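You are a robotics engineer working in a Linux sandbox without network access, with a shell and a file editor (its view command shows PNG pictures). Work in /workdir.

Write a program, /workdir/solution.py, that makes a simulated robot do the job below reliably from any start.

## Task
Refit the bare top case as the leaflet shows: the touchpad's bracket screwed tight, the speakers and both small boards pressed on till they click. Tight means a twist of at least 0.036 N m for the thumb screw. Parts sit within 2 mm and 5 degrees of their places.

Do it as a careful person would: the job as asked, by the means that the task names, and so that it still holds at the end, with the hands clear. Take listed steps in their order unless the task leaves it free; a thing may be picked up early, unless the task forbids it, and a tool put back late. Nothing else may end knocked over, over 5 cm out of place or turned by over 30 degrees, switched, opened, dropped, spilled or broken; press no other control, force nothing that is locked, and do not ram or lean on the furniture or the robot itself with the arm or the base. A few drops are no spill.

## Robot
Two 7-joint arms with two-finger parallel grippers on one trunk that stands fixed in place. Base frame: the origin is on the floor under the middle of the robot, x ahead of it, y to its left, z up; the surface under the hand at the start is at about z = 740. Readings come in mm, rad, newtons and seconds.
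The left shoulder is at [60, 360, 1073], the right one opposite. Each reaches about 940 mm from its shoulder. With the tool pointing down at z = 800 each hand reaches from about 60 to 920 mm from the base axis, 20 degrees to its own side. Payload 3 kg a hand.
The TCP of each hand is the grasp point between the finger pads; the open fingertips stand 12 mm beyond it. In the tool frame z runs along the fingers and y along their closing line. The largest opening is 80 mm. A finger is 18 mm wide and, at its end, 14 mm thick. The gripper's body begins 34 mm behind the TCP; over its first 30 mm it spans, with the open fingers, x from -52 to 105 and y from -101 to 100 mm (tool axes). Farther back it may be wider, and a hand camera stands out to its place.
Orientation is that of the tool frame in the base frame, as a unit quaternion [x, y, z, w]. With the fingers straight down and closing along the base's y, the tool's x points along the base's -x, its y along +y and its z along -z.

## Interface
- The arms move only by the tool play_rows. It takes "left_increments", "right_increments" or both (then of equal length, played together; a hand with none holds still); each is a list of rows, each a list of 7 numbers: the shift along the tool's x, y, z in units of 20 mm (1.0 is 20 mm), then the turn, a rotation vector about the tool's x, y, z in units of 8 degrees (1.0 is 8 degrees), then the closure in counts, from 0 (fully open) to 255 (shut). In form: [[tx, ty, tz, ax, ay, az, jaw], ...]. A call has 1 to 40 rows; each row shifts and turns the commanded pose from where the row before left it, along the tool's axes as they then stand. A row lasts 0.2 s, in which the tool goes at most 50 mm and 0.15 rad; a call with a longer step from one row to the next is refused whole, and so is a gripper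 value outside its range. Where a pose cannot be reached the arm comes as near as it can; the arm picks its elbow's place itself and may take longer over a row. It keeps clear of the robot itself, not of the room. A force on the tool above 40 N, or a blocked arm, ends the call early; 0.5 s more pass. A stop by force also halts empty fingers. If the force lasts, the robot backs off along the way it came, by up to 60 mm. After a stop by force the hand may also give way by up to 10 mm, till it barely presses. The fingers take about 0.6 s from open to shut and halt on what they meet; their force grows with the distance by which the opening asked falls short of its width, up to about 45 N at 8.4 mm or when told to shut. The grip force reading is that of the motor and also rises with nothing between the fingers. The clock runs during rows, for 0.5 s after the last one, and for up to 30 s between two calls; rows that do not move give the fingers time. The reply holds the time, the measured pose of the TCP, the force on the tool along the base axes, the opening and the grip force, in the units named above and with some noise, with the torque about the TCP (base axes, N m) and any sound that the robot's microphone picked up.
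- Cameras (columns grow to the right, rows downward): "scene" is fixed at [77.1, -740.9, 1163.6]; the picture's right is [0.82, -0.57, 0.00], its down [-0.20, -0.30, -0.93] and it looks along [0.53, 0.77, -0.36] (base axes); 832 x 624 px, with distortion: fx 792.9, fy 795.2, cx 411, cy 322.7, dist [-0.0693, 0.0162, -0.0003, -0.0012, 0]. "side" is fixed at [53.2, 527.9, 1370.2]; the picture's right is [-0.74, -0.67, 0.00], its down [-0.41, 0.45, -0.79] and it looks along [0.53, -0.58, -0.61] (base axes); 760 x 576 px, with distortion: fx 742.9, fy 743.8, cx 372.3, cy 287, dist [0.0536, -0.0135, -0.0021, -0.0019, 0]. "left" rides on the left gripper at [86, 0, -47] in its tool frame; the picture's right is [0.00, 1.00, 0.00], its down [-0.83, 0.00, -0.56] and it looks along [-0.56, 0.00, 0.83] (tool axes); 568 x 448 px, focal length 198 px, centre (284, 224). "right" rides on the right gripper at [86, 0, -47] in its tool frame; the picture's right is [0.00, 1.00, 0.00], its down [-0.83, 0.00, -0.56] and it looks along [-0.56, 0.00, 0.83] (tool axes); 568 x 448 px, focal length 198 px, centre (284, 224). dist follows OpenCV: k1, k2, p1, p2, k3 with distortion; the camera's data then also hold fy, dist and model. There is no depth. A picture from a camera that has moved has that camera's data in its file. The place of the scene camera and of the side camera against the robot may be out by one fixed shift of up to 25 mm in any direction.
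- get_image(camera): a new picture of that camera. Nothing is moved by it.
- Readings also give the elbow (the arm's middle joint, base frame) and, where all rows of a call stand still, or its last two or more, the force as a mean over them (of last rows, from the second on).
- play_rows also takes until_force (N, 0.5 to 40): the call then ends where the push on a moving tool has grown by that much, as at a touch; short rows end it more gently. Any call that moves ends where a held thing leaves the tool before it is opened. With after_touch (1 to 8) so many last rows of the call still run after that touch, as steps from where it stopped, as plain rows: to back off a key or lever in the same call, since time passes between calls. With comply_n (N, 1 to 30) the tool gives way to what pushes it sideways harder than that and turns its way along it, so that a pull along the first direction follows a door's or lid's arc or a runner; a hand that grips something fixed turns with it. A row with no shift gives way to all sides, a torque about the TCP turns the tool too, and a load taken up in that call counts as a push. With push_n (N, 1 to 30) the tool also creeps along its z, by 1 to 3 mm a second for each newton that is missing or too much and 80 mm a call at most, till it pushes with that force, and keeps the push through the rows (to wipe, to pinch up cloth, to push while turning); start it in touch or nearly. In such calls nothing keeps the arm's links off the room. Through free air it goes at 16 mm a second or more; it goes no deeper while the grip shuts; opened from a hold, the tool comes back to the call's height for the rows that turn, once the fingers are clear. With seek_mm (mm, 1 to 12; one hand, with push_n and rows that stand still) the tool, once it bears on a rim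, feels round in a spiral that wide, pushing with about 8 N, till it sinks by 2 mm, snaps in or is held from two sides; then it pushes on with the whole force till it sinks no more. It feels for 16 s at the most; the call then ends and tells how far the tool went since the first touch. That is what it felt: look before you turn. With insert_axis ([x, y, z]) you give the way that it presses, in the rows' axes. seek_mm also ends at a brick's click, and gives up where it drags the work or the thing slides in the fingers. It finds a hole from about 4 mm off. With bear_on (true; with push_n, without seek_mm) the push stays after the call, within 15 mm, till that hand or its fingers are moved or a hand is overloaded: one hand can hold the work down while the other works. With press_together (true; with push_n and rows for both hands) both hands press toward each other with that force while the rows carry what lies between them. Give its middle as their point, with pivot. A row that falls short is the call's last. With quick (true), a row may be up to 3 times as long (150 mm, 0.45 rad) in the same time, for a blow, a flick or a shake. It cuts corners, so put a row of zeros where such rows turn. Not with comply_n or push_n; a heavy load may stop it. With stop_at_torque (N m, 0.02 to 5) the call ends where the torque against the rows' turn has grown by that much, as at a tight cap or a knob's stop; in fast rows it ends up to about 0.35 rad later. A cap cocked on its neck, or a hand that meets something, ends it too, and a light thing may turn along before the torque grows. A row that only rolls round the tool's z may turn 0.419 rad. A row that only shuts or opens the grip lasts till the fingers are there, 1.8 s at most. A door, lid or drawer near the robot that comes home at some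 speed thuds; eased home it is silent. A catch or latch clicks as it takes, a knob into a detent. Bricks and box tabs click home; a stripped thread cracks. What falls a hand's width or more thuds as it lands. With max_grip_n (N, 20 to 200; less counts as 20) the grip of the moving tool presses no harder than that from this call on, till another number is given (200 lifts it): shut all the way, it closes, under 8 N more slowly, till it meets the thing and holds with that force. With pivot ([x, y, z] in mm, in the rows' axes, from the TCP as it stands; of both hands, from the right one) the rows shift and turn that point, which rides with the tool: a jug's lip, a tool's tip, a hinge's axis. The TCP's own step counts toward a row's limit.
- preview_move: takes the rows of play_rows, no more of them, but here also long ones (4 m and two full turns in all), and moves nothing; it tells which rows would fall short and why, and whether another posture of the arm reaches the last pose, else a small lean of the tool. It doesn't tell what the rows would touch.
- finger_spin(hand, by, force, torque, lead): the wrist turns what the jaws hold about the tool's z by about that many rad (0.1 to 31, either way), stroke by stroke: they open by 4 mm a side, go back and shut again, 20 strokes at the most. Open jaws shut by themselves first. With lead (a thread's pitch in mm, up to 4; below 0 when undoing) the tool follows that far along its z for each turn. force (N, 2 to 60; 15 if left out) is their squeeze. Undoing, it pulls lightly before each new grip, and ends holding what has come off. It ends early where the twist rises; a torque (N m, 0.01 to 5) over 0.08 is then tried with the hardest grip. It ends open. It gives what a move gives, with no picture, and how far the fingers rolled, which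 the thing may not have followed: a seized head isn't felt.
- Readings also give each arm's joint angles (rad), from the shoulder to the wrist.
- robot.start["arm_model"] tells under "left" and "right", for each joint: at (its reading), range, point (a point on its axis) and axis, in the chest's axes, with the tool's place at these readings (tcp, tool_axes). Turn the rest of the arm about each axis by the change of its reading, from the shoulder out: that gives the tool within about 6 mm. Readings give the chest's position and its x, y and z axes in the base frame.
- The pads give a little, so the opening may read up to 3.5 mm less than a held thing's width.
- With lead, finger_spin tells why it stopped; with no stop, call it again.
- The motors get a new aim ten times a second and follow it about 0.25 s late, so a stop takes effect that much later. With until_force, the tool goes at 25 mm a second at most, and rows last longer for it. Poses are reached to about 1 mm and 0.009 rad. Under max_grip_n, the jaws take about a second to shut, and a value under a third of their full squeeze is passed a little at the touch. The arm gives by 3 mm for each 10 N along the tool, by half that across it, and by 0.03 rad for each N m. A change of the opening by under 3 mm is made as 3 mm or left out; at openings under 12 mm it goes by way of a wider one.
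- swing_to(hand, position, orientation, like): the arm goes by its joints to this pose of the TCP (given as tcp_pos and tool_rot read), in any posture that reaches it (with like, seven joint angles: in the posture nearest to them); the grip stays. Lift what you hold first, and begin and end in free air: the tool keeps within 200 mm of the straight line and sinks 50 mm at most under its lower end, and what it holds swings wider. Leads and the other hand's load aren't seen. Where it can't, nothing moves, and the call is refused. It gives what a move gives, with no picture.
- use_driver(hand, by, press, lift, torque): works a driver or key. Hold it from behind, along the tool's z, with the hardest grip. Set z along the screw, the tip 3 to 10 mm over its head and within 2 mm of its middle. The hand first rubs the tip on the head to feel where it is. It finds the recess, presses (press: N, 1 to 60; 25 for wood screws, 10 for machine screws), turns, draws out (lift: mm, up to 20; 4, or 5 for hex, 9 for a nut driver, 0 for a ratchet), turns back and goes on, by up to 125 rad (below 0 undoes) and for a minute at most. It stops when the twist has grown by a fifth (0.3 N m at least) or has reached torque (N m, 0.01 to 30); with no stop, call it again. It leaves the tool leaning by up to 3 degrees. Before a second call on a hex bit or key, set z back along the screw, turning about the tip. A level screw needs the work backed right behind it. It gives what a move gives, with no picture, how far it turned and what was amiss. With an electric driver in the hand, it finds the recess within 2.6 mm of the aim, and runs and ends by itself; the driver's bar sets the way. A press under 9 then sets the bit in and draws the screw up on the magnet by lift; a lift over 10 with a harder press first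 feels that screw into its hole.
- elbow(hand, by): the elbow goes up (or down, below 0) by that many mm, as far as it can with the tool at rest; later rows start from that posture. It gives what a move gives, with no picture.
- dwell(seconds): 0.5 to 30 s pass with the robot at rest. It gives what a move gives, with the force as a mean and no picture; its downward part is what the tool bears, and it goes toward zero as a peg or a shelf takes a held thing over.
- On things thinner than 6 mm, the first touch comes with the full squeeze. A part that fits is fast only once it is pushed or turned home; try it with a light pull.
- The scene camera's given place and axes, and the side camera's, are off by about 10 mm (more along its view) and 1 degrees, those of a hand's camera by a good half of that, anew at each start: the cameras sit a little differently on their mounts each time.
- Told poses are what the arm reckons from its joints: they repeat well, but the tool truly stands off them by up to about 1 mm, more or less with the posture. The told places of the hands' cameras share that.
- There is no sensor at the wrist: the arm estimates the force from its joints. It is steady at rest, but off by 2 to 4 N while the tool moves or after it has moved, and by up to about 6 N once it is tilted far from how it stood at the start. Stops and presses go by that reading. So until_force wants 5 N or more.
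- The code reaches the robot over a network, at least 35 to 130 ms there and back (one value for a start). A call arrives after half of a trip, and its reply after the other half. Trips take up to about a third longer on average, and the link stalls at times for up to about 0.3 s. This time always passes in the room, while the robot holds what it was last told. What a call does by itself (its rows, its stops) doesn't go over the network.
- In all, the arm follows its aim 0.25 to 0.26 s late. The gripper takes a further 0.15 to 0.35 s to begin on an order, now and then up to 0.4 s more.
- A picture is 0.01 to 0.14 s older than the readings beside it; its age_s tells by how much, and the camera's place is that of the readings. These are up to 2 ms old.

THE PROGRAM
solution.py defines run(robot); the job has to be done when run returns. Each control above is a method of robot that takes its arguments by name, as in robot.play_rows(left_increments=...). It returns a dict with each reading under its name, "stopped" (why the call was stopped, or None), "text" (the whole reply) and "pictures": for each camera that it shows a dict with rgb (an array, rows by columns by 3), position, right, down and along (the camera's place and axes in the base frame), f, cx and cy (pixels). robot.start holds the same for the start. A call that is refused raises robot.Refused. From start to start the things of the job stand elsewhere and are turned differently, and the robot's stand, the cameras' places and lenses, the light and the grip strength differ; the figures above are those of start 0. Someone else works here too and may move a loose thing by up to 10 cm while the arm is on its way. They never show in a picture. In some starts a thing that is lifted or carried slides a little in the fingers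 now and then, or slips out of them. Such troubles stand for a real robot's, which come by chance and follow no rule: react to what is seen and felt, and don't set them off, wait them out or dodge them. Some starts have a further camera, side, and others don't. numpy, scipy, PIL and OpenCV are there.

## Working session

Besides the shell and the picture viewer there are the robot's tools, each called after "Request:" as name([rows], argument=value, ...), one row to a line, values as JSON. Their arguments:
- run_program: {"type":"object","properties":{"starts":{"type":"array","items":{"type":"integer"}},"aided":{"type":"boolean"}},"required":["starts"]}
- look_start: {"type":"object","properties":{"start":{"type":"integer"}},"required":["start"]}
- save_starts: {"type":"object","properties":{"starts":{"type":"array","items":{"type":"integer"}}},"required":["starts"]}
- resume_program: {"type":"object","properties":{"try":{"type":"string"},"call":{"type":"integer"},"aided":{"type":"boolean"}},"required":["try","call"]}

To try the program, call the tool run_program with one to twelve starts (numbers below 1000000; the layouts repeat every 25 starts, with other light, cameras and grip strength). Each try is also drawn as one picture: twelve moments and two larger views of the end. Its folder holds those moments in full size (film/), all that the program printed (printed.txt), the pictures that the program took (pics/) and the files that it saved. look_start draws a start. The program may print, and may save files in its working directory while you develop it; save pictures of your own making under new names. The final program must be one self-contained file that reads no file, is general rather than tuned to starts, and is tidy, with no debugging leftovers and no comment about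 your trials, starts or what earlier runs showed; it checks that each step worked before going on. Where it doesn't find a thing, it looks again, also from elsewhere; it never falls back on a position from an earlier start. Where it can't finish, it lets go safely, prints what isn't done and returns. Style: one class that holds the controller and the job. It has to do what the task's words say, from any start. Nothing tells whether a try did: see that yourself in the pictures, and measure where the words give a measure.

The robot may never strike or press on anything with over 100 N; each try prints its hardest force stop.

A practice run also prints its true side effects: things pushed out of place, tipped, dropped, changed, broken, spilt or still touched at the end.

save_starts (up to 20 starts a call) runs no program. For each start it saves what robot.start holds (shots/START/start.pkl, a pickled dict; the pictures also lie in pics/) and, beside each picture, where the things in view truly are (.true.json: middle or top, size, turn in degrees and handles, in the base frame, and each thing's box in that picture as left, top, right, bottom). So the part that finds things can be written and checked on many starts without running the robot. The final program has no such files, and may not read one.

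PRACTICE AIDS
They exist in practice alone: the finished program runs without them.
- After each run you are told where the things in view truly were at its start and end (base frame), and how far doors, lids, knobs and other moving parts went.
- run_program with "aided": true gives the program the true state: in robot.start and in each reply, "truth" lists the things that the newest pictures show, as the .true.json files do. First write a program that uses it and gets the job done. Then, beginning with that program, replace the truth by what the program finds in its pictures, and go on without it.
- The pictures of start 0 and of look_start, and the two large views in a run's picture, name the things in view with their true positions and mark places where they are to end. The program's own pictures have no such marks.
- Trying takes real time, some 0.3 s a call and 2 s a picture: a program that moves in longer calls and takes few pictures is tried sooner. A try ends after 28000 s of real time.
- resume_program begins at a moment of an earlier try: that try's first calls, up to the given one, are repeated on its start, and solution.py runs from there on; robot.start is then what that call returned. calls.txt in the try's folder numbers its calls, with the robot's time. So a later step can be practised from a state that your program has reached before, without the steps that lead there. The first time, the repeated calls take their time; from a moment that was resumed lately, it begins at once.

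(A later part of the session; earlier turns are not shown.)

```bash
cd /workdir; cat > lst.py <<'E'
import json,glob,sys,pickle
for s in range(27):
    th={}
    fs=sorted(glob.glob(f'shots/{s}/pics/*.true.json'))
    t=json.load(open(fs[0]))['things']
    d=pickle.load(open(f'shots/{s}/start.pkl','rb'))
    print('==',s,list(d['pictures']),d['left_tcp_pos'],d['right_tcp_pos'])
    print('   '+'; '.join(f"{x['name'][:9]} {[int(v) for v in x['centre']]} y{x.get('yaw',0):.0f} t{x.get('tilt')}" for x in t if not x['name'].startswith('data')))
E
python3 lst.py
```

```text
== 0 ['scene', 'right', 'left', 'side'] [518.8, 106.1, 1060.4] [560.0, -375.1, 988.6]
   touchpad [607, 178, 762] y90 t20; steel bra [530, 220, 760] y-93 t0; keyboard  [470, -305, 760] y-88 t0; thumb scr [517, -58, 754] y4 t0; thumb scr [434, -350, 754] y-64 t0; thumb scr [535, -16, 754] y-160 t0; thumb scr [555, -67, 758] y69 t0; speaker [440, 170, 761] y-82 t0; speaker [440, 270, 761] y-96 t0; power but [565, -245, 761] y-90 t0; port boar [565, -335, 760] y-90 t0; bare top  [575, -30, 754] y-90 t0; blue job  [540, -30, 766] y-90 t0
== 1 ['scene', 'right', 'left', 'side'] [508.8, 112.7, 1052.7] [422.7, -345.6, 1052.9]
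   touchpad [719, -48, 761] y51 t0; steel bra [630, 220, 760] y-93 t0; keyboard  [570, -305, 760] y-88 t0; thumb scr [610, 3, 753] y179 t90; thumb scr [611, -62, 754] y34 t0; thumb scr [656, -189, 754] y-43 t0; thumb scr [756, -396, 754] y71 t0; speaker [540, 170, 761] y-82 t0; speaker [540, 270, 761] y-96 t0; power but [665, -245, 761] y-90 t0; port boar [665, -335, 760] y-90 t0; blue job  [640, -30, 766] y-90 t0; bare top  [675, -30, 754] y-90 t0
== 2 ['scene', 'right', 'left', 'side'] [634.9, 238.2, 1036.1] [556.7, -352.6, 1089.4]
   touchpad [799, -2, 762] y-92 t4; steel bra [680, 270, 760] y-93 t0; keyboard  [620, -255, 760] y-88 t0; thumb scr [530, 3, 754] y130 t0; thumb scr [584, -101, 754] y145 t0; thumb scr [686, -160, 754] y48 t0; thumb scr [781, -341, 754] y78 t0; speaker [590, 220, 761] y-82 t0; speaker [590, 320, 761] y-96 t0; power but [715, -195, 760] y-90 t0; port boar [715, -285, 760] y-90 t0; blue job  [690, 20, 766] y-90 t0; bare top  [725, 20, 754] y-90 t0; test driv [815, 510, 794] y-90 t0
== 3 ['scene', 'right', 'left', 'side'] [405.6, 61.2, 1052.2] [569.8, -293.4, 1014.0]
   touchpad [700, 194, 760] y36 t7; steel bra [580, 270, 760] y-93 t0; keyboard  [520, -255, 760] y-88 t0; thumb scr [746, -308, 754] y-145 t0; thumb scr [714, -331, 754] y-128 t0; thumb scr [457, -92, 754] y86 t0; thumb scr [653, -326, 754] y-4 t0; speaker [490, 220, 761] y-82 t0; speaker [490, 320, 761] y-96 t0; power but [615, -195, 761] y-90 t0; port boar [615, -285, 760] y-90 t0; blue job  [590, 20, 766] y-90 t0; bare top  [625, 20, 754] y-90 t0
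== 4 ['scene', 'right', 'left', 'side'] [576.6, 174.8, 1035.1] [548.9, -297.1, 1056.8]
   touchpad [811, 261, 760] y-72 t7; steel bra [730, 220, 760] y-93 t0; keyboard  [670, -305, 760] y-88 t0; thumb scr [815, -284, 754] y150 t0; thumb scr [585, -76, 754] y-3 t0; thumb scr [874, -428, 745] y-173 t90; thumb scr [815, -332, 754] y-115 t0; speaker [640, 170, 761] y-82 t0; speaker [640, 270, 761] y-96 t0; power but [765, -245, 761] y-90 t0; port boar [765, -335, 760] y-90 t0; blue job  [740, -30, 766] y-90 t0; bare top  [775, -30, 754] y-90 t0
== 5 ['scene', 'right', 'left', 'side'] [505.2, 223.6, 1066.5] [571.7, -339.1, 1034.7]
   touchpad [734, 275, 758] y-83 t3; steel bra [630, 220, 760] y-93 t0; keyboard  [570, -305, 760] y-88 t0; thumb scr [660, 22, 758] y22 t0; thumb scr [528, -43, 754] y-158 t0; thumb scr [517, -90, 754] y-162 t0; thumb scr [651, -43, 758] y-104 t0; speaker [540, 170, 761] y-82 t0; speaker [540, 270, 761] y-96 t0; power but [665, -245, 760] y-90 t0; port boar [665, -335, 760] y-90 t0; blue job  [640, -30, 766] y-90 t0; bare top  [675, -30, 754] y-90 t0; test driv [765, 460, 794] y-90 t0
== 6 ['scene', 'right', 'left', 'side'] [516.9, 239.0, 1000.3] [584.2, -275.4, 1048.7]
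   touchpad [747, 311, 762] y-168 t9; steel bra [630, 320, 760] y-93 t0; keyboard  [570, -205, 760] y-88 t0; thumb scr [605, -38, 758] y68 t0; thumb scr [450, -89, 746] y-114 t0; thumb scr [778, -297, 754] y-37 t0; thumb scr [702, -218, 754] y-80 t0; speaker [540, 270, 761] y-82 t0; speaker [540, 370, 761] y-96 t0; power but [665, -145, 760] y-90 t0; port boar [665, -235, 760] y-90 t0; blue job  [640, 70, 766] y-90 t0; bare top  [675, 70, 754] y-90 t0
== 7 ['scene', 'right', 'left', 'side'] [443.5, 260.5, 988.7] [597.4, -202.9, 1012.5]
   touchpad [700, 338, 762] y-52 t9; steel bra [580, 370, 760] y-93 t0; keyboard  [520, -155, 760] y-88 t0; thumb scr [469, 11, 754] y-62 t0; thumb scr [422, -148, 754] y21 t0; thumb scr [555, 5, 758] y-40 t0; thumb scr [738, -173, 754] y30 t0; speaker [490, 320, 761] y-82 t0; speaker [490, 420, 761] y-96 t0; power but [615, -95, 760] y-90 t0; port boar [615, -185, 760] y-90 t0; blue job  [590, 120, 766] y-90 t0; bare top  [625, 120, 754] y-90 t0
== 8 ['scene', 'right', 'left', 'side'] [561.9, 162.0, 986.7] [448.6, -272.4, 1077.0]
   touchpad [715, 205, 760] y64 t5; steel bra [580, 270, 760] y-93 t0; keyboard  [520, -255, 760] y-88 t0; thumb scr [620, 133, 759] y73 t0; thumb scr [510, 47, 754] y-15 t180; thumb scr [432, -284, 754] y41 t0; thumb scr [565, -381, 745] y0 t90; speaker [490, 220, 761] y-82 t0; speaker [490, 320, 761] y-96 t0; power but [615, -195, 760] y-90 t0; port boar [615, -285, 760] y-90 t0; blue job  [590, 20, 766] y-90 t0; bare top  [625, 20, 754] y-90 t0; test driv [715, 510, 794] y-90 t0; top case  [901, -59, 873] y-92 t0
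== 9 ['scene', 'right', 'left', 'side'] [501.8, 162.6, 1010.0] [519.2, -195.6, 1090.4]
   touchpad [729, 229, 761] y-143 t8; steel bra [630, 320, 760] y-93 t0; keyboard  [570, -205, 760] y-88 t0; thumb scr [636, -1, 758] y-10 t0; thumb scr [538, -278, 754] y-97 t0; thumb scr [795, -249, 754] y-44 t0; thumb scr [819, -214, 746] y-109 t0; speaker [540, 270, 761] y-82 t0; speaker [540, 370, 761] y-96 t0; power but [665, -145, 760] y-90 t0; port boar [665, -235, 760] y-90 t0; blue job  [640, 70, 766] y-90 t0; bare top  [675, 70, 754] y-90 t0
== 10 ['scene', 'right', 'left', 'side'] [667.8, 185.8, 1013.7] [595.4, -276.5, 985.3]
   touchpad [695, -5, 762] y62 t4; steel bra [630, 320, 760] y-93 t0; keyboard  [570, -205, 760] y-88 t0; thumb scr [821, -167, 745] y70 t90; thumb scr [458, -159, 745] y86 t90; thumb scr [838, -240, 745] y-89 t90; thumb scr [523, -207, 754] y35 t0; speaker [540, 270, 761] y-82 t0; speaker [540, 370, 761] y-96 t0; power but [665, -145, 760] y-90 t0; port boar [665, -235, 760] y-90 t0; bare top  [675, 70, 754] y-90 t0; blue job  [640, 70, 766] y-90 t0; top case  [970, 178, 873] y-82 t0
== 11 ['scene', 'right', 'left', 'side'] [406.9, 57.4, 1060.1] [451.7, -399.4, 1037.5]
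   touchpad [799, -62, 757] y100 t6; steel bra [630, 170, 760] y-93 t0; keyboard  [570, -355, 760] y-88 t0; thumb scr [780, -328, 754] y-144 t0; thumb scr [627, -265, 754] y-13 t0; thumb scr [678, -194, 759] y-110 t180; thumb scr [646, -479, 746] y-20 t0; speaker [540, 120, 761] y-82 t0; speaker [540, 220, 761] y-96 t0; power but [665, -295, 761] y-90 t0; port boar [665, -385, 760] y-90 t0; blue job  [640, -80, 766] y-90 t0; bare top  [675, -80, 754] y-90 t0
== 12 ['scene', 'right', 'left', 'side'] [407.3, 53.2, 1074.0] [585.1, -318.7, 990.0]
   touchpad [788, 155, 756] y107 t2; steel bra [630, 220, 760] y-93 t0; keyboard  [570, -305, 760] y-88 t0; thumb scr [593, -143, 758] y-4 t0; thumb scr [786, -211, 754] y151 t0; thumb scr [682, -23, 759] y-168 t0; thumb scr [626, -395, 754] y177 t0; speaker [540, 170, 761] y-82 t0; speaker [540, 270, 761] y-96 t0; power but [665, -245, 760] y-90 t0; port boar [665, -335, 760] y-90 t0; blue job  [640, -30, 766] y-90 t0; bare top  [675, -30, 754] y-90 t0; top case  [965, -138, 873] y-82 t0
== 13 ['scene', 'right', 'left', 'side'] [661.1, 118.1, 988.3] [531.7, -430.9, 1045.0]
   touchpad [740, 189, 755] y-64 t0; steel bra [580, 220, 760] y-93 t0; keyboard  [520, -305, 760] y-88 t0; thumb scr [473, -127, 754] y141 t0; thumb scr [651, -416, 754] y-167 t0; thumb scr [480, -95, 754] y-169 t0; thumb scr [460, -344, 754] y-25 t0; speaker [490, 170, 761] y-82 t0; speaker [490, 270, 761] y-96 t0; power but [615, -245, 760] y-90 t0; port boar [615, -335, 760] y-90 t0; bare top  [625, -30, 754] y-90 t0; blue job  [590, -30, 766] y-90 t0; top case  [914, -47, 873] y-94 t0; test driv [715, 460, 794] y-90 t0
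== 14 ['scene', 'right', 'left', 'side'] [497.6, 290.7, 1028.5] [536.5, -180.3, 998.1]
   touchpad [747, 400, 759] y-31 t11; steel bra [630, 370, 760] y-93 t0; keyboard  [570, -155, 760] y-88 t0; thumb scr [664, -1, 758] y-83 t0; thumb scr [617, -220, 754] y9 t0; thumb scr [668, 51, 759] y-63 t0; thumb scr [824, -100, 746] y53 t0; speaker [540, 320, 761] y-82 t0; speaker [540, 420, 761] y-96 t0; power but [665, -95, 760] y-90 t0; port boar [665, -185, 760] y-90 t0; blue job  [640, 120, 766] y-90 t0; bare top  [675, 120, 754] y-90 t0
== 15 ['scene', 'right', 'left', 'side'] [522.3, 316.1, 1091.0] [609.1, -138.0, 1049.6]
   touchpad [767, 241, 763] y-86 t0; steel bra [680, 370, 760] y-93 t0; keyboard  [620, -155, 760] y-88 t0; thumb scr [624, -261, 754] y140 t0; thumb scr [623, 119, 753] y-84 t90; thumb scr [650, -221, 754] y12 t0; thumb scr [553, -52, 754] y5 t0; speaker [590, 320, 761] y-82 t0; speaker [590, 420, 761] y-96 t0; power but [715, -94, 761] y-90 t0; port boar [715, -185, 760] y-90 t0; blue job  [690, 120, 766] y-90 t0; bare top  [725, 120, 754] y-90 t0
== 16 ['scene', 'right', 'left', 'side'] [535.3, 301.9, 1050.1] [517.0, -124.3, 1074.9]
   touchpad [834, 375, 757] y-143 t3; steel bra [730, 320, 760] y-93 t0; keyboard  [670, -205, 760] y-88 t0; thumb scr [920, -223, 746] y45 t0; thumb scr [600, -61, 754] y-118 t0; thumb scr [861, -104, 754] y111 t0; thumb scr [643, 7, 754] y-117 t0; speaker [640, 270, 761] y-82 t0; speaker [640, 370, 761] y-96 t0; power but [765, -145, 760] y-90 t0; port boar [765, -235, 760] y-90 t0; blue job  [740, 70, 766] y-90 t0
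== 17 ['scene', 'right', 'left', 'side'] [581.1, 171.0, 1014.9] [554.9, -228.3, 1043.2]
   touchpad [744, 142, 759] y-4 t11; steel bra [580, 370, 760] y-93 t0; keyboard  [520, -155, 760] y-88 t0; thumb scr [657, -277, 746] y75 t0; thumb scr [744, -264, 754] y63 t0; thumb scr [565, 7, 758] y98 t0; thumb scr [474, -183, 754] y20 t0; speaker [490, 320, 761] y-82 t0; speaker [490, 420, 761] y-96 t0; power but [615, -95, 760] y-90 t0; port boar [615, -185, 760] y-90 t0; bare top  [625, 120, 754] y-90 t0; blue job  [590, 120, 766] y-90 t0; top case  [938, 141, 873] y-82 t0
== 18 ['scene', 'right', 'left', 'side'] [562.0, 153.2, 1075.2] [458.3, -239.7, 1053.5]
   touchpad [688, 306, 755] y-1 t0; steel bra [580, 270, 760] y-93 t0; keyboard  [520, -255, 760] y-88 t0; thumb scr [493, -8, 754] y-151 t0; thumb scr [580, -368, 754] y99 t0; thumb scr [767, -244, 744] y92 t45; thumb scr [549, -95, 757] y59 t90; speaker [490, 220, 761] y-82 t0; speaker [490, 320, 761] y-96 t0; power but [615, -195, 761] y-90 t0; port boar [615, -285, 760] y-90 t0; blue job  [590, 20, 766] y-90 t0; bare top  [625, 20, 754] y-90 t0; top case  [930, 105, 873] y-100 t0
== 19 ['scene', 'right', 'left', 'side'] [568.2, 295.8, 1039.7] [610.2, -127.5, 1010.0]
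   touchpad [836, 413, 757] y-167 t6; steel bra [730, 370, 760] y-93 t0; keyboard  [670, -155, 760] y-88 t0; thumb scr [634, 54, 754] y120 t0; thumb scr [660, 68, 754] y-176 t0; thumb scr [813, -257, 754] y-84 t0; thumb scr [880, -125, 754] y122 t0; speaker [640, 320, 761] y-82 t0; speaker [640, 420, 761] y-96 t0; power but [765, -95, 760] y-90 t0; port boar [765, -185, 760] y-90 t0; blue job  [740, 120, 766] y-90 t0; bare top  [775, 120, 754] y-90 t0
== 20 ['scene', 'right', 'left', 'side'] [595.4, 332.0, 987.0] [655.4, -230.6, 1023.1]
   touchpad [793, 254, 761] y-17 t6; steel bra [680, 320, 760] y-93 t0; keyboard  [620, -205, 760] y-88 t0; thumb scr [546, -170, 754] y-150 t0; thumb scr [565, 55, 754] y-75 t0; thumb scr [749, -166, 754] y95 t0; thumb scr [802, -89, 754] y-44 t0; speaker [590, 270, 761] y-82 t0; speaker [590, 370, 761] y-96 t0; power but [715, -145, 760] y-90 t0; port boar [715, -235, 760] y-90 t0; blue job  [690, 70, 766] y-90 t0; test driv [815, 560, 794] y-90 t0; bare top  [725, 70, 754] y-90 t0
== 21 ['scene', 'right', 'left', 'side'] [522.1, 103.9, 1070.4] [459.8, -394.7, 1020.6]
   touchpad [691, -23, 762] y-138 t2; steel bra [580, 220, 760] y-93 t0; keyboard  [520, -305, 760] y-88 t0; thumb scr [393, -185, 746] y-147 t180; thumb scr [425, -324, 754] y33 t0; thumb scr [682, -228, 754] y106 t0; thumb scr [635, -380, 754] y122 t0; speaker [490, 170, 761] y-82 t0; speaker [490, 270, 761] y-96 t0; power but [615, -245, 760] y-90 t0; port boar [615, -335, 760] y-90 t0; blue job  [590, -30, 766] y-90 t0; bare top  [625, -30, 754] y-90 t0; top case  [899, 96, 873] y-93 t0
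== 22 ['scene', 'right', 'left', 'side'] [496.6, 162.8, 1023.0] [616.1, -242.2, 1074.2]
   touchpad [826, 38, 762] y-140 t11; steel bra [680, 270, 760] y-93 t0; keyboard  [620, -255, 760] y-88 t0; thumb scr [581, -128, 754] y66 t0; thumb scr [579, -15, 754] y19 t0; thumb scr [548, -323, 754] y-73 t0; thumb scr [692, -147, 754] y44 t180; speaker [590, 220, 761] y-82 t0; speaker [590, 320, 761] y-96 t0; power but [715, -195, 761] y-90 t0; port boar [715, -285, 760] y-90 t0; blue job  [690, 20, 766] y-90 t0; bare top  [725, 20, 754] y-90 t0
== 23 ['scene', 'right', 'left', 'side'] [496.1, 154.8, 1029.7] [599.2, -340.5, 1044.9]
   touchpad [743, 166, 756] y97 t2; steel bra [580, 220, 760] y-93 t0; keyboard  [520, -305, 760] y-88 t0; thumb scr [565, -126, 758] y-132 t0; thumb scr [454, -221, 754] y-95 t0; thumb scr [635, -417, 754] y-171 t0; thumb scr [604, -108, 758] y-139 t0; speaker [490, 170, 761] y-82 t0; speaker [490, 270, 761] y-96 t0; power but [615, -245, 761] y-90 t0; port boar [615, -335, 760] y-90 t0; blue job  [590, -30, 766] y-90 t0; bare top  [625, -30, 754] y-90 t0; test driv [715, 460, 794] y-90 t0
== 24 ['scene', 'right', 'left', 'side'] [515.7, 78.2, 1005.8] [450.2, -465.9, 1022.6]
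   touchpad [650, -91, 762] y123 t3; steel bra [530, 170, 760] y-93 t0; keyboard  [470, -355, 760] y-88 t0; thumb scr [537, -111, 754] y114 t0; thumb scr [537, -243, 754] y-125 t0; thumb scr [485, -130, 758] y111 t0; thumb scr [404, -362, 754] y111 t0; speaker [440, 120, 761] y-82 t0; speaker [440, 220, 761] y-96 t0; power but [565, -295, 760] y-90 t0; port boar [565, -385, 760] y-90 t0; blue job  [540, -80, 766] y-90 t0; bare top  [575, -80, 754] y-90 t0; test driv [665, 410, 794] y-90 t0
== 25 ['scene', 'right', 'left', 'side'] [654.2, 143.8, 1047.2] [558.9, -335.1, 997.4]
   touchpad [607, 178, 762] y90 t20; steel bra [530, 220, 760] y-93 t0; keyboard  [470, -305, 760] y-88 t0; thumb scr [517, -58, 754] y4 t0; thumb scr [434, -350, 754] y-64 t0; thumb scr [535, -16, 754] y-160 t0; thumb scr [555, -67, 758] y69 t0; speaker [440, 170, 761] y-82 t0; speaker [440, 270, 761] y-96 t0; power but [565, -245, 761] y-90 t0; port boar [565, -335, 760] y-90 t0; bare top  [575, -30, 754] y-90 t0; top case  [882, -28, 873] y-89 t0; blue job  [540, -30, 766] y-90 t0
== 26 ['scene', 'right', 'left', 'side'] [478.7, 79.7, 1028.0] [494.2, -339.6, 1021.8]
   touchpad [719, -48, 761] y51 t0; steel bra [630, 220, 760] y-93 t0; keyboard  [570, -305, 760] y-88 t0; thumb scr [610, 3, 753] y179 t90; thumb scr [611, -62, 754] y34 t0; thumb scr [656, -189, 754] y-43 t0; thumb scr [756, -396, 754] y71 t0; speaker [540, 170, 761] y-82 t0; speaker [540, 270, 761] y-96 t0; power but [665, -245, 761] y-90 t0; port boar [665, -335, 760] y-90 t0; blue job  [640, -30, 766] y-90 t0; bare top  [675, -30, 754] y-90 t0
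```

```bash
cd /workdir; python3 - <<'E'
import json,pickle
for s in (25,8,10,2):
    for c in ('scene','side','left','right'):
        t=json.load(open(f'shots/{s}/pics/000_{c}.true.json'))['things']
        for x in t:
            if x['name'].startswith('top case') or x['name'].startswith('test'): print(s,c,x)
for s in range(27):
    d=pickle.load(open(f'shots/{s}/start.pkl','rb'))
    print(s,{c:(p['rgb'].shape[:2],round(p['f']),[round(v) for v in p['position']]) for c,p in d['pictures'].items()})
E
python3 - <<'E'
import cv2,numpy as np
ims=[cv2.resize(cv2.imread(f'/workdir/shots/{s}/pics/000_side.png'),(500,380)) for s in range(2,14)]
cv2.imwrite('/workdir/pics/side_m.png',np.vstack([np.hstack(ims[i*4:i*4+4]) for i in range(3)]))
E
```

```text
25 scene {'name': 'top case leaflet', 'centre': [882.0, -28.0, 873.0], 'size': [420.0, 193.0, 265.0], 'yaw': -89.0, 'tilt': 0, 'foot_top_z': [740.0, 1005.0], 'box': [554, 125, 842, 426]}
25 side {'name': 'top case leaflet', 'centre': [882.0, -28.0, 873.0], 'size': [420.0, 193.0, 265.0], 'yaw': -89.0, 'tilt': 0, 'foot_top_z': [740.0, 1005.0], 'box': [-22, 92, 236, 380]}
25 left {'name': 'top case leaflet', 'centre': [882.0, -28.0, 873.0], 'size': [420.0, 193.0, 265.0], 'yaw': -89.0, 'tilt': 0, 'foot_top_z': [740.0, 1005.0], 'box': [38, 214, 314, 386]}
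25 right {'name': 'top case leaflet', 'centre': [882.0, -28.0, 873.0], 'size': [420.0, 193.0, 265.0], 'yaw': -89.0, 'tilt': 0, 'foot_top_z': [740.0, 1005.0], 'box': [318, 264, 568, 407]}
8 scene {'name': 'test drive', 'centre': [715.0, 510.0, 794.0], 'size': [10.0, 70.0, 100.0], 'yaw': -90.0, 'tilt': 0, 'foot_top_z': [744.0, 844.0], 'box': [336, 189, 374, 240]}
8 scene {'name': 'top case leaflet', 'centre': [901.0, -59.0, 873.0], 'size': [420.0, 193.0, 265.0], 'yaw': -92.0, 'tilt': 0, 'foot_top_z': [740.0, 1005.0], 'box': [521, 126, 842, 415]}
8 side {'name': 'test drive', 'centre': [715.0, 510.0, 794.0], 'size': [10.0, 70.0, 100.0], 'yaw': -90.0, 'tilt': 0, 'foot_top_z': [744.0, 844.0], 'box': [712, 193, 762, 259]}
8 side {'name': 'top case leaflet', 'centre': [901.0, -59.0, 873.0], 'size': [420.0, 193.0, 265.0], 'yaw': -92.0, 'tilt': 0, 'foot_top_z': [740.0, 1005.0], 'box': [422, 337, 763, 583]}
8 left {'name': 'test drive', 'centre': [715.0, 510.0, 794.0], 'size': [10.0, 70.0, 100.0], 'yaw': -90.0, 'tilt': 0, 'foot_top_z': [744.0, 844.0], 'box': [465, 229, 544, 297]}
8 left {'name': 'top case leaflet', 'centre': [901.0, -59.0, 873.0], 'size': [420.0, 193.0, 265.0], 'yaw': -92.0, 'tilt': 0, 'foot_top_z': [740.0, 1005.0], 'box': [20, 268, 280, 411]}
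8 right {'name': 'test drive', 'centre': [715.0, 510.0, 794.0], 'size': [10.0, 70.0, 100.0], 'yaw': -90.0, 'tilt': 0, 'foot_top_z': [744.0, 844.0]}
8 right {'name': 'top case leaflet', 'centre': [901.0, -59.0, 873.0], 'size': [420.0, 193.0, 265.0], 'yaw': -92.0, 'tilt': 0, 'foot_top_z': [740.0, 1005.0], 'box': [283, 275, 449, 399]}
10 scene {'name': 'top case leaflet', 'centre': [970.0, 178.0, 873.0], 'size': [420.0, 193.0, 265.0], 'yaw': -82.0, 'tilt': 0, 'foot_top_z': [740.0, 1005.0], 'box': [27, 167, 275, 422]}
10 side {'name': 'top case leaflet', 'centre': [970.0, 178.0, 873.0], 'size': [420.0, 193.0, 265.0], 'yaw': -82.0, 'tilt': 0, 'foot_top_z': [740.0, 1005.0], 'box': [522, 208, 766, 555]}
10 left {'name': 'top case leaflet', 'centre': [970.0, 178.0, 873.0], 'size': [420.0, 193.0, 265.0], 'yaw': -82.0, 'tilt': 0, 'foot_top_z': [740.0, 1005.0], 'box': [161, 240, 417, 393]}
10 right {'name': 'top case leaflet', 'centre': [970.0, 178.0, 873.0], 'size': [420.0, 193.0, 265.0], 'yaw': -82.0, 'tilt': 0, 'foot_top_z': [740.0, 1005.0], 'box': [375, 281, 568, 434]}
2 scene {'name': 'test drive', 'centre': [815.0, 510.0, 794.0], 'size': [10.0, 70.0, 100.0], 'yaw': -90.0, 'tilt': 0, 'foot_top_z': [744.0, 844.0], 'box': [353, 248, 391, 297]}
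2 side {'name': 'test drive', 'centre': [815.0, 510.0, 794.0], 'size': [10.0, 70.0, 100.0], 'yaw': -90.0, 'tilt': 0, 'foot_top_z': [744.0, 844.0], 'box': [179, 405, 219, 455]}
2 left {'name': 'test drive', 'centre': [815.0, 510.0, 794.0], 'size': [10.0, 70.0, 100.0], 'yaw': -90.0, 'tilt': 0, 'foot_top_z': [744.0, 844.0], 'box': [407, 227, 453, 285]}
2 right {'name': 'test drive', 'centre': [815.0, 510.0, 794.0], 'size': [10.0, 70.0, 100.0], 'yaw': -90.0, 'tilt': 0, 'foot_top_z': [744.0, 844.0]}
0 {'scene': ((624, 832), 793, [77, -741, 1164]), 'right': ((448, 568), 198, [474, -375, 1035]), 'left': ((448, 568), 198, [432, 105, 1108]), 'side': ((576, 760), 743, [53, 528, 1370])}
1 {'scene': ((624, 832), 796, [61, -1095, 1297]), 'right': ((448, 568), 198, [337, -346, 1099]), 'left': ((448, 568), 198, [424, 111, 1100]), 'side': ((576, 760), 635, [555, 692, 1414])}
2 {'scene': ((624, 832), 771, [337, -783, 1064]), 'right': ((448, 568), 198, [471, -353, 1136]), 'left': ((448, 568), 198, [550, 239, 1083]), 'side': ((576, 760), 768, [36, 1166, 1843])}
3 {'scene': ((624, 832), 734, [254, 782, 1125]), 'right': ((448, 568), 198, [484, -294, 1061]), 'left': ((448, 568), 198, [320, 59, 1100]), 'side': ((576, 760), 768, [331, 898, 1702])}
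4 {'scene': ((624, 832), 796, [393, 759, 1065]), 'right': ((448, 568), 198, [463, -297, 1103]), 'left': ((448, 568), 198, [490, 176, 1083]), 'side': ((576, 760), 566, [845, -770, 1424])}
5 {'scene': ((624, 832), 746, [120, -689, 1086]), 'right': ((448, 568), 198, [486, -340, 1081]), 'left': ((448, 568), 198, [419, 222, 1113]), 'side': ((576, 760), 609, [1068, -378, 1491])}
6 {'scene': ((624, 832), 777, [459, -735, 1243]), 'right': ((448, 568), 198, [498, -275, 1095]), 'left': ((448, 568), 198, [431, 241, 1048]), 'side': ((576, 760), 768, [152, -1231, 1793])}
7 {'scene': ((624, 832), 768, [185, -612, 1197]), 'right': ((448, 568), 198, [512, -203, 1059]), 'left': ((448, 568), 198, [357, 262, 1036]), 'side': ((576, 760), 768, [1043, 582, 1892])}
8 {'scene': ((624, 832), 742, [61, -685, 1209]), 'right': ((448, 568), 198, [363, -272, 1124]), 'left': ((448, 568), 198, [475, 162, 1035]), 'side': ((576, 760), 688, [1050, -546, 1351])}
9 {'scene': ((624, 832), 769, [24, 594, 1220]), 'right': ((448, 568), 198, [433, -196, 1137]), 'left': ((448, 568), 198, [415, 162, 1058]), 'side': ((576, 760), 621, [1037, 509, 1450])}
10 {'scene': ((624, 832), 796, [158, 1106, 1306]), 'right': ((448, 568), 198, [509, -277, 1032]), 'left': ((448, 568), 198, [580, 185, 1061]), 'side': ((576, 760), 562, [1042, -459, 1411])}
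11 {'scene': ((624, 832), 768, [311, -906, 1155]), 'right': ((448, 568), 198, [366, -400, 1084]), 'left': ((448, 568), 198, [322, 59, 1108]), 'side': ((576, 760), 620, [352, 598, 1356])}
12 {'scene': ((624, 832), 796, [24, 958, 1151]), 'right': ((448, 568), 198, [499, -319, 1036]), 'left': ((448, 568), 198, [320, 52, 1121]), 'side': ((576, 760), 619, [889, 564, 1397])}
13 {'scene': ((624, 832), 744, [207, 688, 1209]), 'right': ((448, 568), 198, [446, -431, 1092]), 'left': ((448, 568), 198, [575, 119, 1036]), 'side': ((576, 760), 766, [77, -605, 1432])}
14 {'scene': ((624, 832), 763, [486, -710, 1038]), 'right': ((448, 568), 198, [451, -180, 1045]), 'left': ((448, 568), 198, [411, 291, 1076]), 'side': ((576, 760), 768, [940, 729, 1859])}
15 {'scene': ((624, 832), 785, [446, -703, 1089]), 'right': ((448, 568), 198, [523, -138, 1096]), 'left': ((448, 568), 198, [438, 317, 1139]), 'side': ((576, 760), 685, [84, 590, 1331])}
16 {'scene': ((624, 832), 796, [61, -923, 1228]), 'right': ((448, 568), 198, [431, -125, 1122]), 'left': ((448, 568), 198, [451, 301, 1098]), 'side': ((576, 760), 561, [868, -487, 1559])}
17 {'scene': ((624, 832), 792, [89, 797, 1053]), 'right': ((448, 568), 198, [469, -228, 1090]), 'left': ((448, 568), 198, [494, 170, 1062]), 'side': ((576, 760), 768, [122, 860, 1744])}
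18 {'scene': ((624, 832), 796, [91, -757, 1074]), 'right': ((448, 568), 198, [373, -240, 1100]), 'left': ((448, 568), 198, [476, 155, 1123]), 'side': ((576, 760), 667, [383, 715, 1427])}
19 {'scene': ((624, 832), 796, [254, 1206, 1275]), 'right': ((448, 568), 198, [528, -127, 1051]), 'left': ((448, 568), 198, [482, 297, 1087]), 'side': ((576, 760), 643, [669, 774, 1511])}
20 {'scene': ((624, 832), 790, [352, -714, 1074]), 'right': ((448, 568), 198, [570, -231, 1070]), 'left': ((448, 568), 198, [511, 332, 1034]), 'side': ((576, 760), 635, [862, 579, 1530])}
21 {'scene': ((624, 832), 716, [278, 732, 1163]), 'right': ((448, 568), 198, [374, -395, 1067]), 'left': ((448, 568), 198, [435, 103, 1118]), 'side': ((576, 760), 695, [27, -578, 1363])}
22 {'scene': ((624, 832), 779, [198, -700, 1090]), 'right': ((448, 568), 198, [530, -242, 1121]), 'left': ((448, 568), 198, [411, 161, 1071]), 'side': ((576, 760), 663, [525, 647, 1460])}
23 {'scene': ((624, 832), 734, [468, -873, 1095]), 'right': ((448, 568), 198, [514, -341, 1091]), 'left': ((448, 568), 198, [409, 155, 1077]), 'side': ((576, 760), 768, [914, 782, 1681])}
24 {'scene': ((624, 832), 796, [-2, -789, 1090]), 'right': ((448, 568), 198, [364, -466, 1069]), 'left': ((448, 568), 198, [429, 76, 1054]), 'side': ((576, 760), 620, [736, -684, 1483])}
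25 {'scene': ((624, 832), 761, [297, -834, 1150]), 'right': ((448, 568), 198, [473, -335, 1044]), 'left': ((448, 568), 198, [568, 143, 1095]), 'side': ((576, 760), 663, [297, 670, 1334])}
26 {'scene': ((624, 832), 712, [437, 772, 1222]), 'right': ((448, 568), 198, [408, -340, 1068]), 'left': ((448, 568), 198, [393, 78, 1076]), 'side': ((576, 760), 562, [859, -640, 1535])}
```

View /workdir/pics/side_m.png

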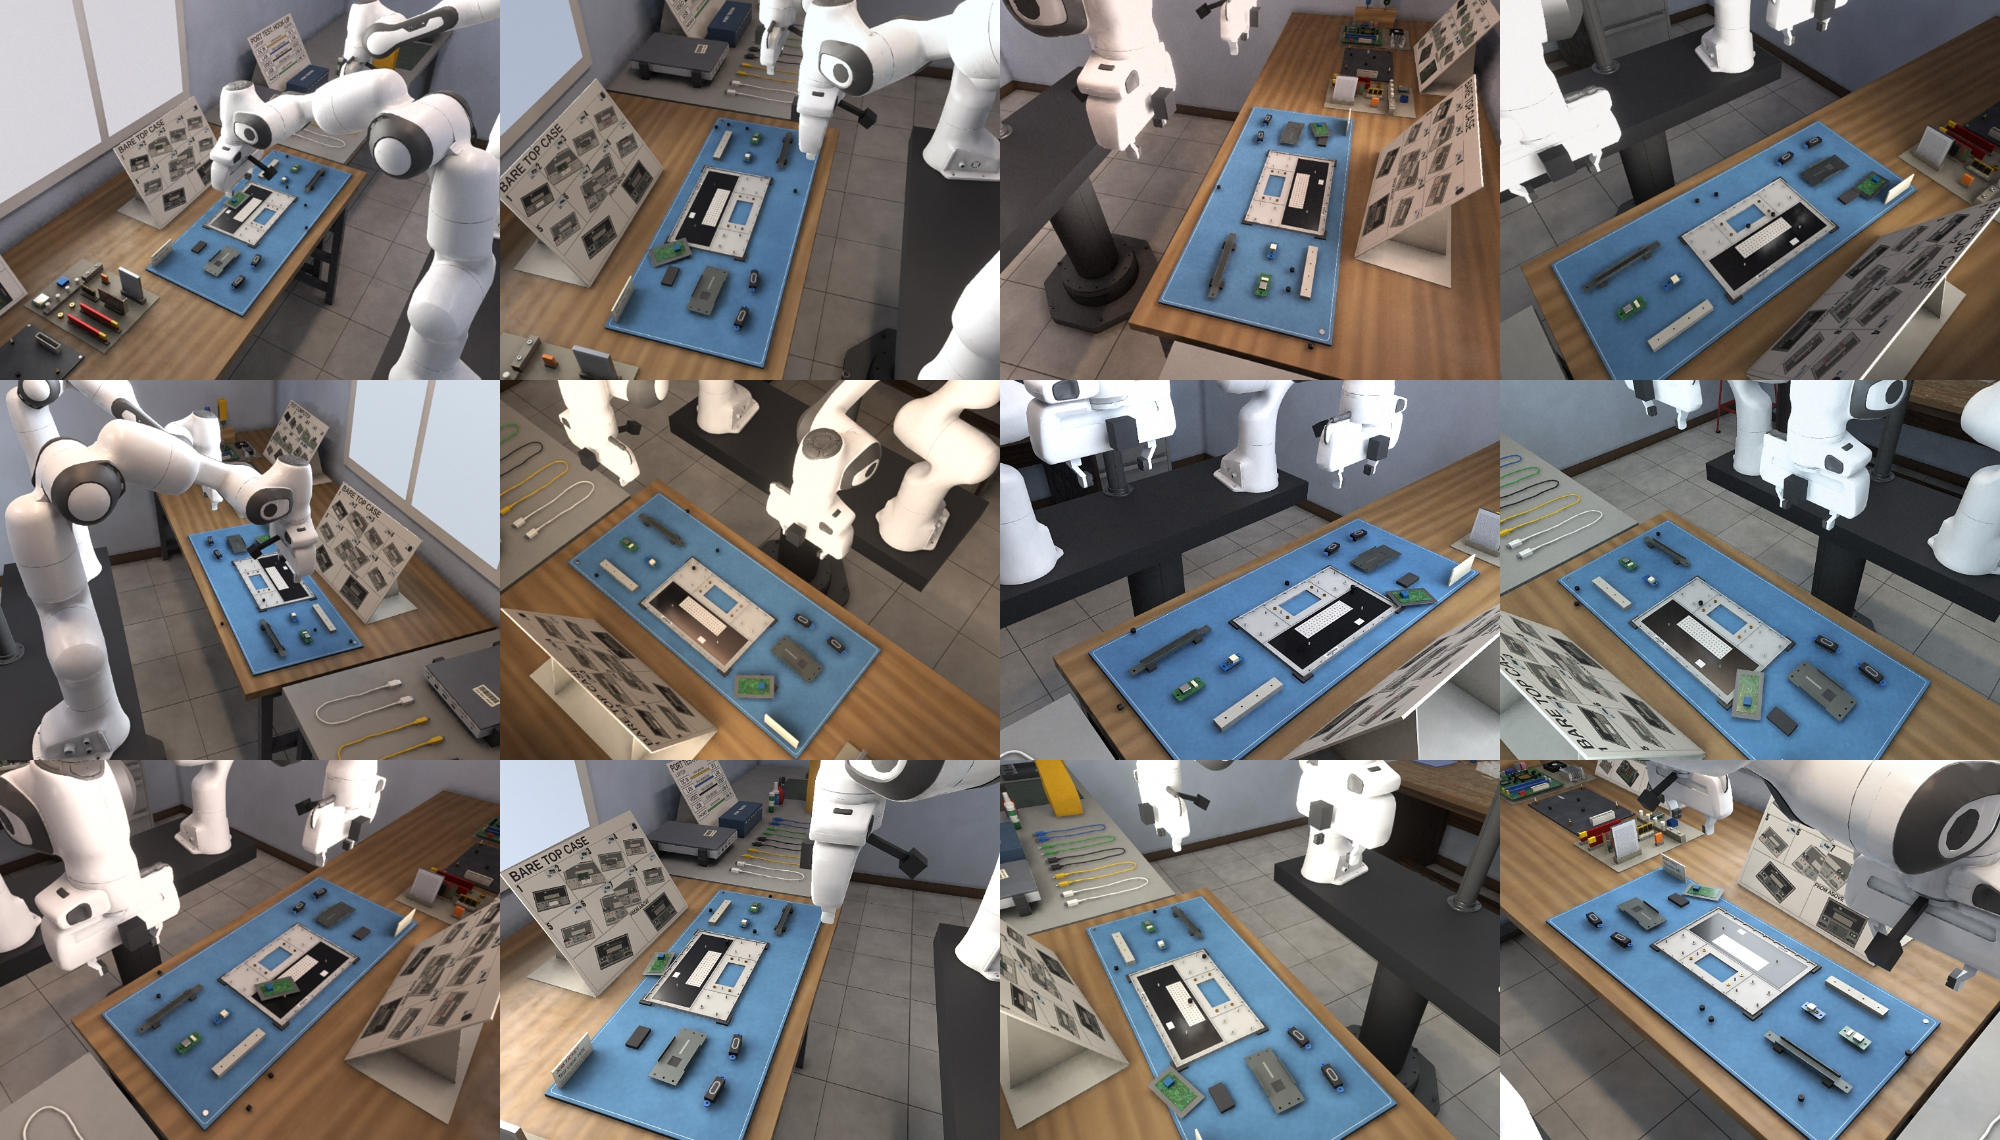

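```bash
mkdir -p /workdir/dev; cd /workdir; cat > dev/base.py <<'E'
import numpy as np, math, cv2, pickle
from scipy.spatial.transform import Rotation as Rot
DOWN=np.diag([-1.,1.,-1.])
def rz(a): return Rot.from_euler('z',a,degrees=True).as_matrix()
def ry(a): return Rot.from_euler('y',a,degrees=True).as_matrix()
def rx(a): return Rot.from_euler('x',a,degrees=True).as_matrix()
class B:
    def __init__(s,robot):
        s.r=robot; s.last=robot.start
        s.jaw={h:int(round(np.clip((80-robot.start[h+'_grip_width'])/80*255,0,255))) for h in('left','right')}
        s.n=0
    def pose(s,h):
        return np.array(s.last[h+'_tcp_pos'],float),Rot.from_quat(s.last[h+'_tool_rot']).as_matrix()
    def rows(s,h,p,R,step=40.,ang=0.13,jaw=None,p0=None,R0=None):
        if p0 is None: p0,R0=s.pose(h)
        if R is None: R=R0
        p=np.array(p,float)
        rv=Rot.from_matrix(R0.T@R).as_rotvec()
        n=max(1,math.ceil(np.linalg.norm(p-p0)/step),math.ceil(np.linalg.norm(rv)/ang))
        if jaw is not None: s.jaw[h]=jaw
        out=[];Rc=R0
        for i in range(n):
            out.append([*(Rc.T@(p-p0)/n/20),*(np.degrees(rv/n)/8),s.jaw[h]])
            Rc=Rc@Rot.from_rotvec(rv/n).as_matrix()
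        return [[float(v) for v in r] for r in out]
    def play(s,h,rows,**k):
        while rows:
            s.last=s.r.play_rows(**{h+'_increments':rows[:40]},**k); rows=rows[40:]
            if s.last['stopped']: print('STOP',s.last['stopped']); break
        return s.last
    def move(s,h,p,R=None,step=40.,jaw=None,**k):
        s.play(h,s.rows(h,p,R,step,jaw=jaw),**k)
        q,Q=s.pose(h)
        print('move',h,np.round(p,1),'err',np.round(q-p,2),'rot',None if R is None else np.round(np.degrees(Rot.from_matrix(Q@R.T).as_rotvec()),2),'F',s.last[h+'_ft_force'],'t',s.last['t'])
    def pic(s,c,name=None):
        r=s.r.get_image(camera=c)
        p=r['pictures'][c]
        if name:
            cv2.imwrite(name+'.png',p['rgb'][:,:,::-1]); pickle.dump({k:v for k,v in r.items()},open(name+'.pkl','wb'))
        return p
E
cat > dev/e1.py <<'E'
def run(robot):
    b=B(robot)
    print({k:(v if k not in('pictures','text','arm_model') else '..') for k,v in robot.start.items()})
    R=ry(-29)@DOWN
    n=np.array([-0.89,0,0.454]); up=np.array([0.454,0,0.89])
    c0=np.array([786.,-28,740])
    cam=np.array([86,0,-47.])
    b.move('right',[560,-380,1050],DOWN)
    i=0
    for (u,y,d) in [(150,0,260),(220,130,150),(220,30,150),(130,30,150),(130,130,150),(70,110,170)]:
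        p=c0+up*u+np.array([0,y,0])+n*d-R@cam
        b.move('left',p,R); b.pic('left',f'L{i}'); i+=1
    print(b.last['text'], list(b.last), list(b.last['pictures']))
    b.move('left',[600,250,1000],DOWN)
    for (u,y,d) in [(220,-50,150),(220,-140,150),(130,-140,150),(130,-50,150),(70,-100,170)]:
        p=c0+up*u+np.array([0,y,0])+n*d-R@cam
        b.move('right',p,R); b.pic('right',f'L{i}'); i+=1
    b.move('right',[600,-100,950],DOWN)
    R=ry(20)@DOWN
    for j,(x,y,z) in enumerate([(560,-30,900),(520,-30,850),(520,-120,850),(620,-120,850),(620,-30,850),(540,-290,880),(560,-245,840),(560,-335,840),(620,-300,850),(460,-305,860)]):
        p=np.array([x-20,y,z+20])-R@cam
        b.move('right',p,R); b.pic('right',f'P{j}')
    b.move('right',[500,-380,1000],DOWN)
    for j,(x,y,z) in enumerate([(520,60,850),(620,60,850),(530,220,870),(440,170,840),(440,270,840),(607,178,860)]):
        p=np.array([x-20,y,z+20])-R@cam
        b.move('left',p,R); b.pic('left',f'Q{j}')
    b.move('left',[610,300,850],ry(-10)@DOWN); b.pic('left','T')
    b.move('left',[560,250,1000],DOWN)
E
cat dev/base.py dev/e1.py > solution.py
```

```text
(no output)
```

Request:
run_program(starts=[25], aided=true)

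```text
start 25: the program ran to its end; ended at 53 s after 61 calls; force stops 0; side effects: none; picture: runs/004_start25/film.png
truly, at the start (base frame, mm): touchpad middle [607.0, 178.0, 762.0], turned 90.0 degrees; steel bracket middle [530.0, 220.0, 760.0], turned -93.0 degrees; keyboard support bar middle [470.0, -305.0, 760.0], turned -88.0 degrees; thumb screw middle [517.0, -58.0, 754.0], turned 4.0 degrees; thumb screw middle [434.0, -350.0, 754.0], turned -64.0 degrees; thumb screw middle [535.0, -16.0, 754.0], turned -160.0 degrees; thumb screw middle [555.0, -67.0, 758.0], turned 69.0 degrees; speaker middle [440.0, 170.0, 761.0], turned -82.0 degrees; speaker middle [440.0, 270.0, 761.0], turned -96.0 degrees; power button board middle [565.0, -245.0, 761.0], turned -90.0 degrees; port board middle [565.0, -335.0, 760.0], turned -90.0 degrees; bare top case middle [575.0, -30.0, 754.0], turned -90.0 degrees; top case leaflet middle [882.0, -28.0, 873.0], turned -89.0 degrees; blue job board middle [540.0, -30.0, 766.0], turned -90.0 degrees; data lead middle [577.0, -600.0, 743.0]; data plug middle [711.0, -571.0, 745.0], turned -90.0 degrees
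truly, at the end (base frame, mm): touchpad middle [607.0, 178.0, 762.0], turned 90.0 degrees; steel bracket middle [530.0, 220.0, 760.0], turned -93.0 degrees; keyboard support bar middle [470.0, -305.0, 760.0], turned -88.0 degrees; thumb screw middle [517.0, -58.0, 754.0], turned 4.0 degrees; thumb screw middle [434.0, -350.0, 754.0], turned -64.0 degrees; thumb screw middle [535.0, -16.0, 754.0], turned -160.0 degrees; thumb screw middle [555.0, -67.0, 758.0], turned 69.0 degrees; speaker middle [440.0, 170.0, 761.0], turned -82.0 degrees; speaker middle [440.0, 270.0, 761.0], turned -96.0 degrees; power button board middle [565.0, -245.0, 761.0], turned -90.0 degrees; port board middle [565.0, -335.0, 760.0], turned -90.0 degrees; test drive middle [665.0, 460.0, 794.0], turned -90.0 degrees; data lead middle [577.0, -600.0, 743.0]; graphics card middle [683.0, 515.0, 775.0], turned 0.0 degrees; bare top case middle [575.0, -30.0, 754.0], turned -90.0 degrees; blue job board middle [540.0, -30.0, 766.0], turned -90.0 degrees
t [ 850.4 -168.  1004.5] err [-0.28  1.4  -0.39] rot [-0.06  0.04  0.22] F [3.6, 0.6, 1.1] t 18.9
move right [ 809.5 -168.   924.4] err [-0.22  1.3   0.11] rot [ 0.09 -0.07 -0.33] F [3.0, 0.6, -0.2] t 20.1
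move right [809.5 -78.  924.4] err [-0.12 -0.3   0.51] rot [ 0.03  0.04 -0.11] F [2.2, -0.2, 1.1] t 21.4
move right [ 764.5 -128.   880.1] err [-0.28 -0.1   0.33] rot [ 0.22 -0.07  0.06] F [2.6, -0.7, 1.0] t 22.6
move right [ 600 -100  950] err [ 0.1 -0.5 -0.6] rot [-0.46  0.    0.  ] F [0.7, 0.2, -0.5] t 24.2
move right [604.7 -30.  846.4] err [-0.64  1.2  -0.12] rot [ 0.34  0.28 -0.06] F [0.4, 1.5, -0.4] t 25.7
move right [564.7 -30.  796.4] err [ 0.86 -0.5   0.98] rot [ 0.   -0.08  0.  ] F [0.9, 0.5, 0.8] t 26.8
move right [ 564.7 -120.   796.4] err [-0.64 -0.7   0.88] rot [ 0.11 -0.08 -0.02] F [1.7, 1.4, 1.4] t 28.0
move right [ 664.7 -120.   796.4] err [ 0.16  0.2  -0.62] rot [-0.23  0.28  0.04] F [-0.2, 1.5, 0.9] t 29.2
move right [664.7 -30.  796.4] err [-0.44  0.1  -0.32] rot [-0.34  0.04  0.06] F [0.5, -0.6, 0.6] t 30.4
move right [ 584.7 -290.   826.4] err [ 0.96  0.   -1.52] rot [ 0.38 -0.42  0.17] F [-0.5, 0.2, 1.0] t 32.5
move right [ 604.7 -245.   786.4] err [-0.14 -0.2  -0.52] rot [-0.21  0.28  0.15] F [0.7, -0.2, 2.5] t 33.5
move right [ 604.7 -335.   786.4] err [-0.24 -0.6   0.58] rot [-0.04  0.17 -0.23] F [0.6, 0.9, 0.5] t 34.8
move right [ 664.7 -300.   796.4] err [-0.34  0.6  -0.22] rot [ 0.19 -0.19 -0.27] F [1.4, 0.9, 0.3] t 36.1
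move right [ 504.7 -305.   806.4] err [-0.44 -0.7  -0.02] rot [-0.07 -0.19  0.25] F [0.2, 1.4, 0.3] t 37.8
move right [ 500 -380 1000] err [ 1.2 -1.  -0.1] rot [0.34 0.23 0.  ] F [1.8, 0.4, 0.7] t 39.6
move left [564.7  60.  796.4] err [-0.34  0.9  -0.22] rot [ 0.19  0.15 -0.27] F [0.3, 0.3, -1.2] t 41.7
move left [664.7  60.  796.4] err [-0.34  0.1   0.88] rot [ 0.02 -0.19  0.11] F [-0.9, -0.3, 0.6] t 43.0
move left [574.7 220.  816.4] err [ 0.66 -0.4  -0.62] rot [-0.09 -0.08  0.13] F [-1.1, -2.0, -0.9] t 45.3
move left [484.7 170.  786.4] err [-0.54 -0.1   0.18] rot [-0.09 -0.08  0.13] F [0.6, 0.7, -0.1] t 47.3
move left [484.7 270.  786.4] err [ 0.36  0.9  -0.72] rot [-0.25 -0.08 -0.07] F [-1.2, -1.4, -0.1] t 48.6
move left [651.7 178.  806.4] err [-0.14 -0.7  -0.52] rot [ 0.23  0.15 -0.04] F [0.6, 0.4, 0.0] t 50.2
move left [610 300 850] err [-0.4 -0.7  0.4] rot [ 0.02 -0.21 -0.23] F [0.0, -1.5, -0.7] t 51.8
move left [ 560  250 1000] err [ 1.9  0.  -0.1] rot [ 0.    0.11 -0.23] F [2.2, 1.6, 0.0] t 53.4
```

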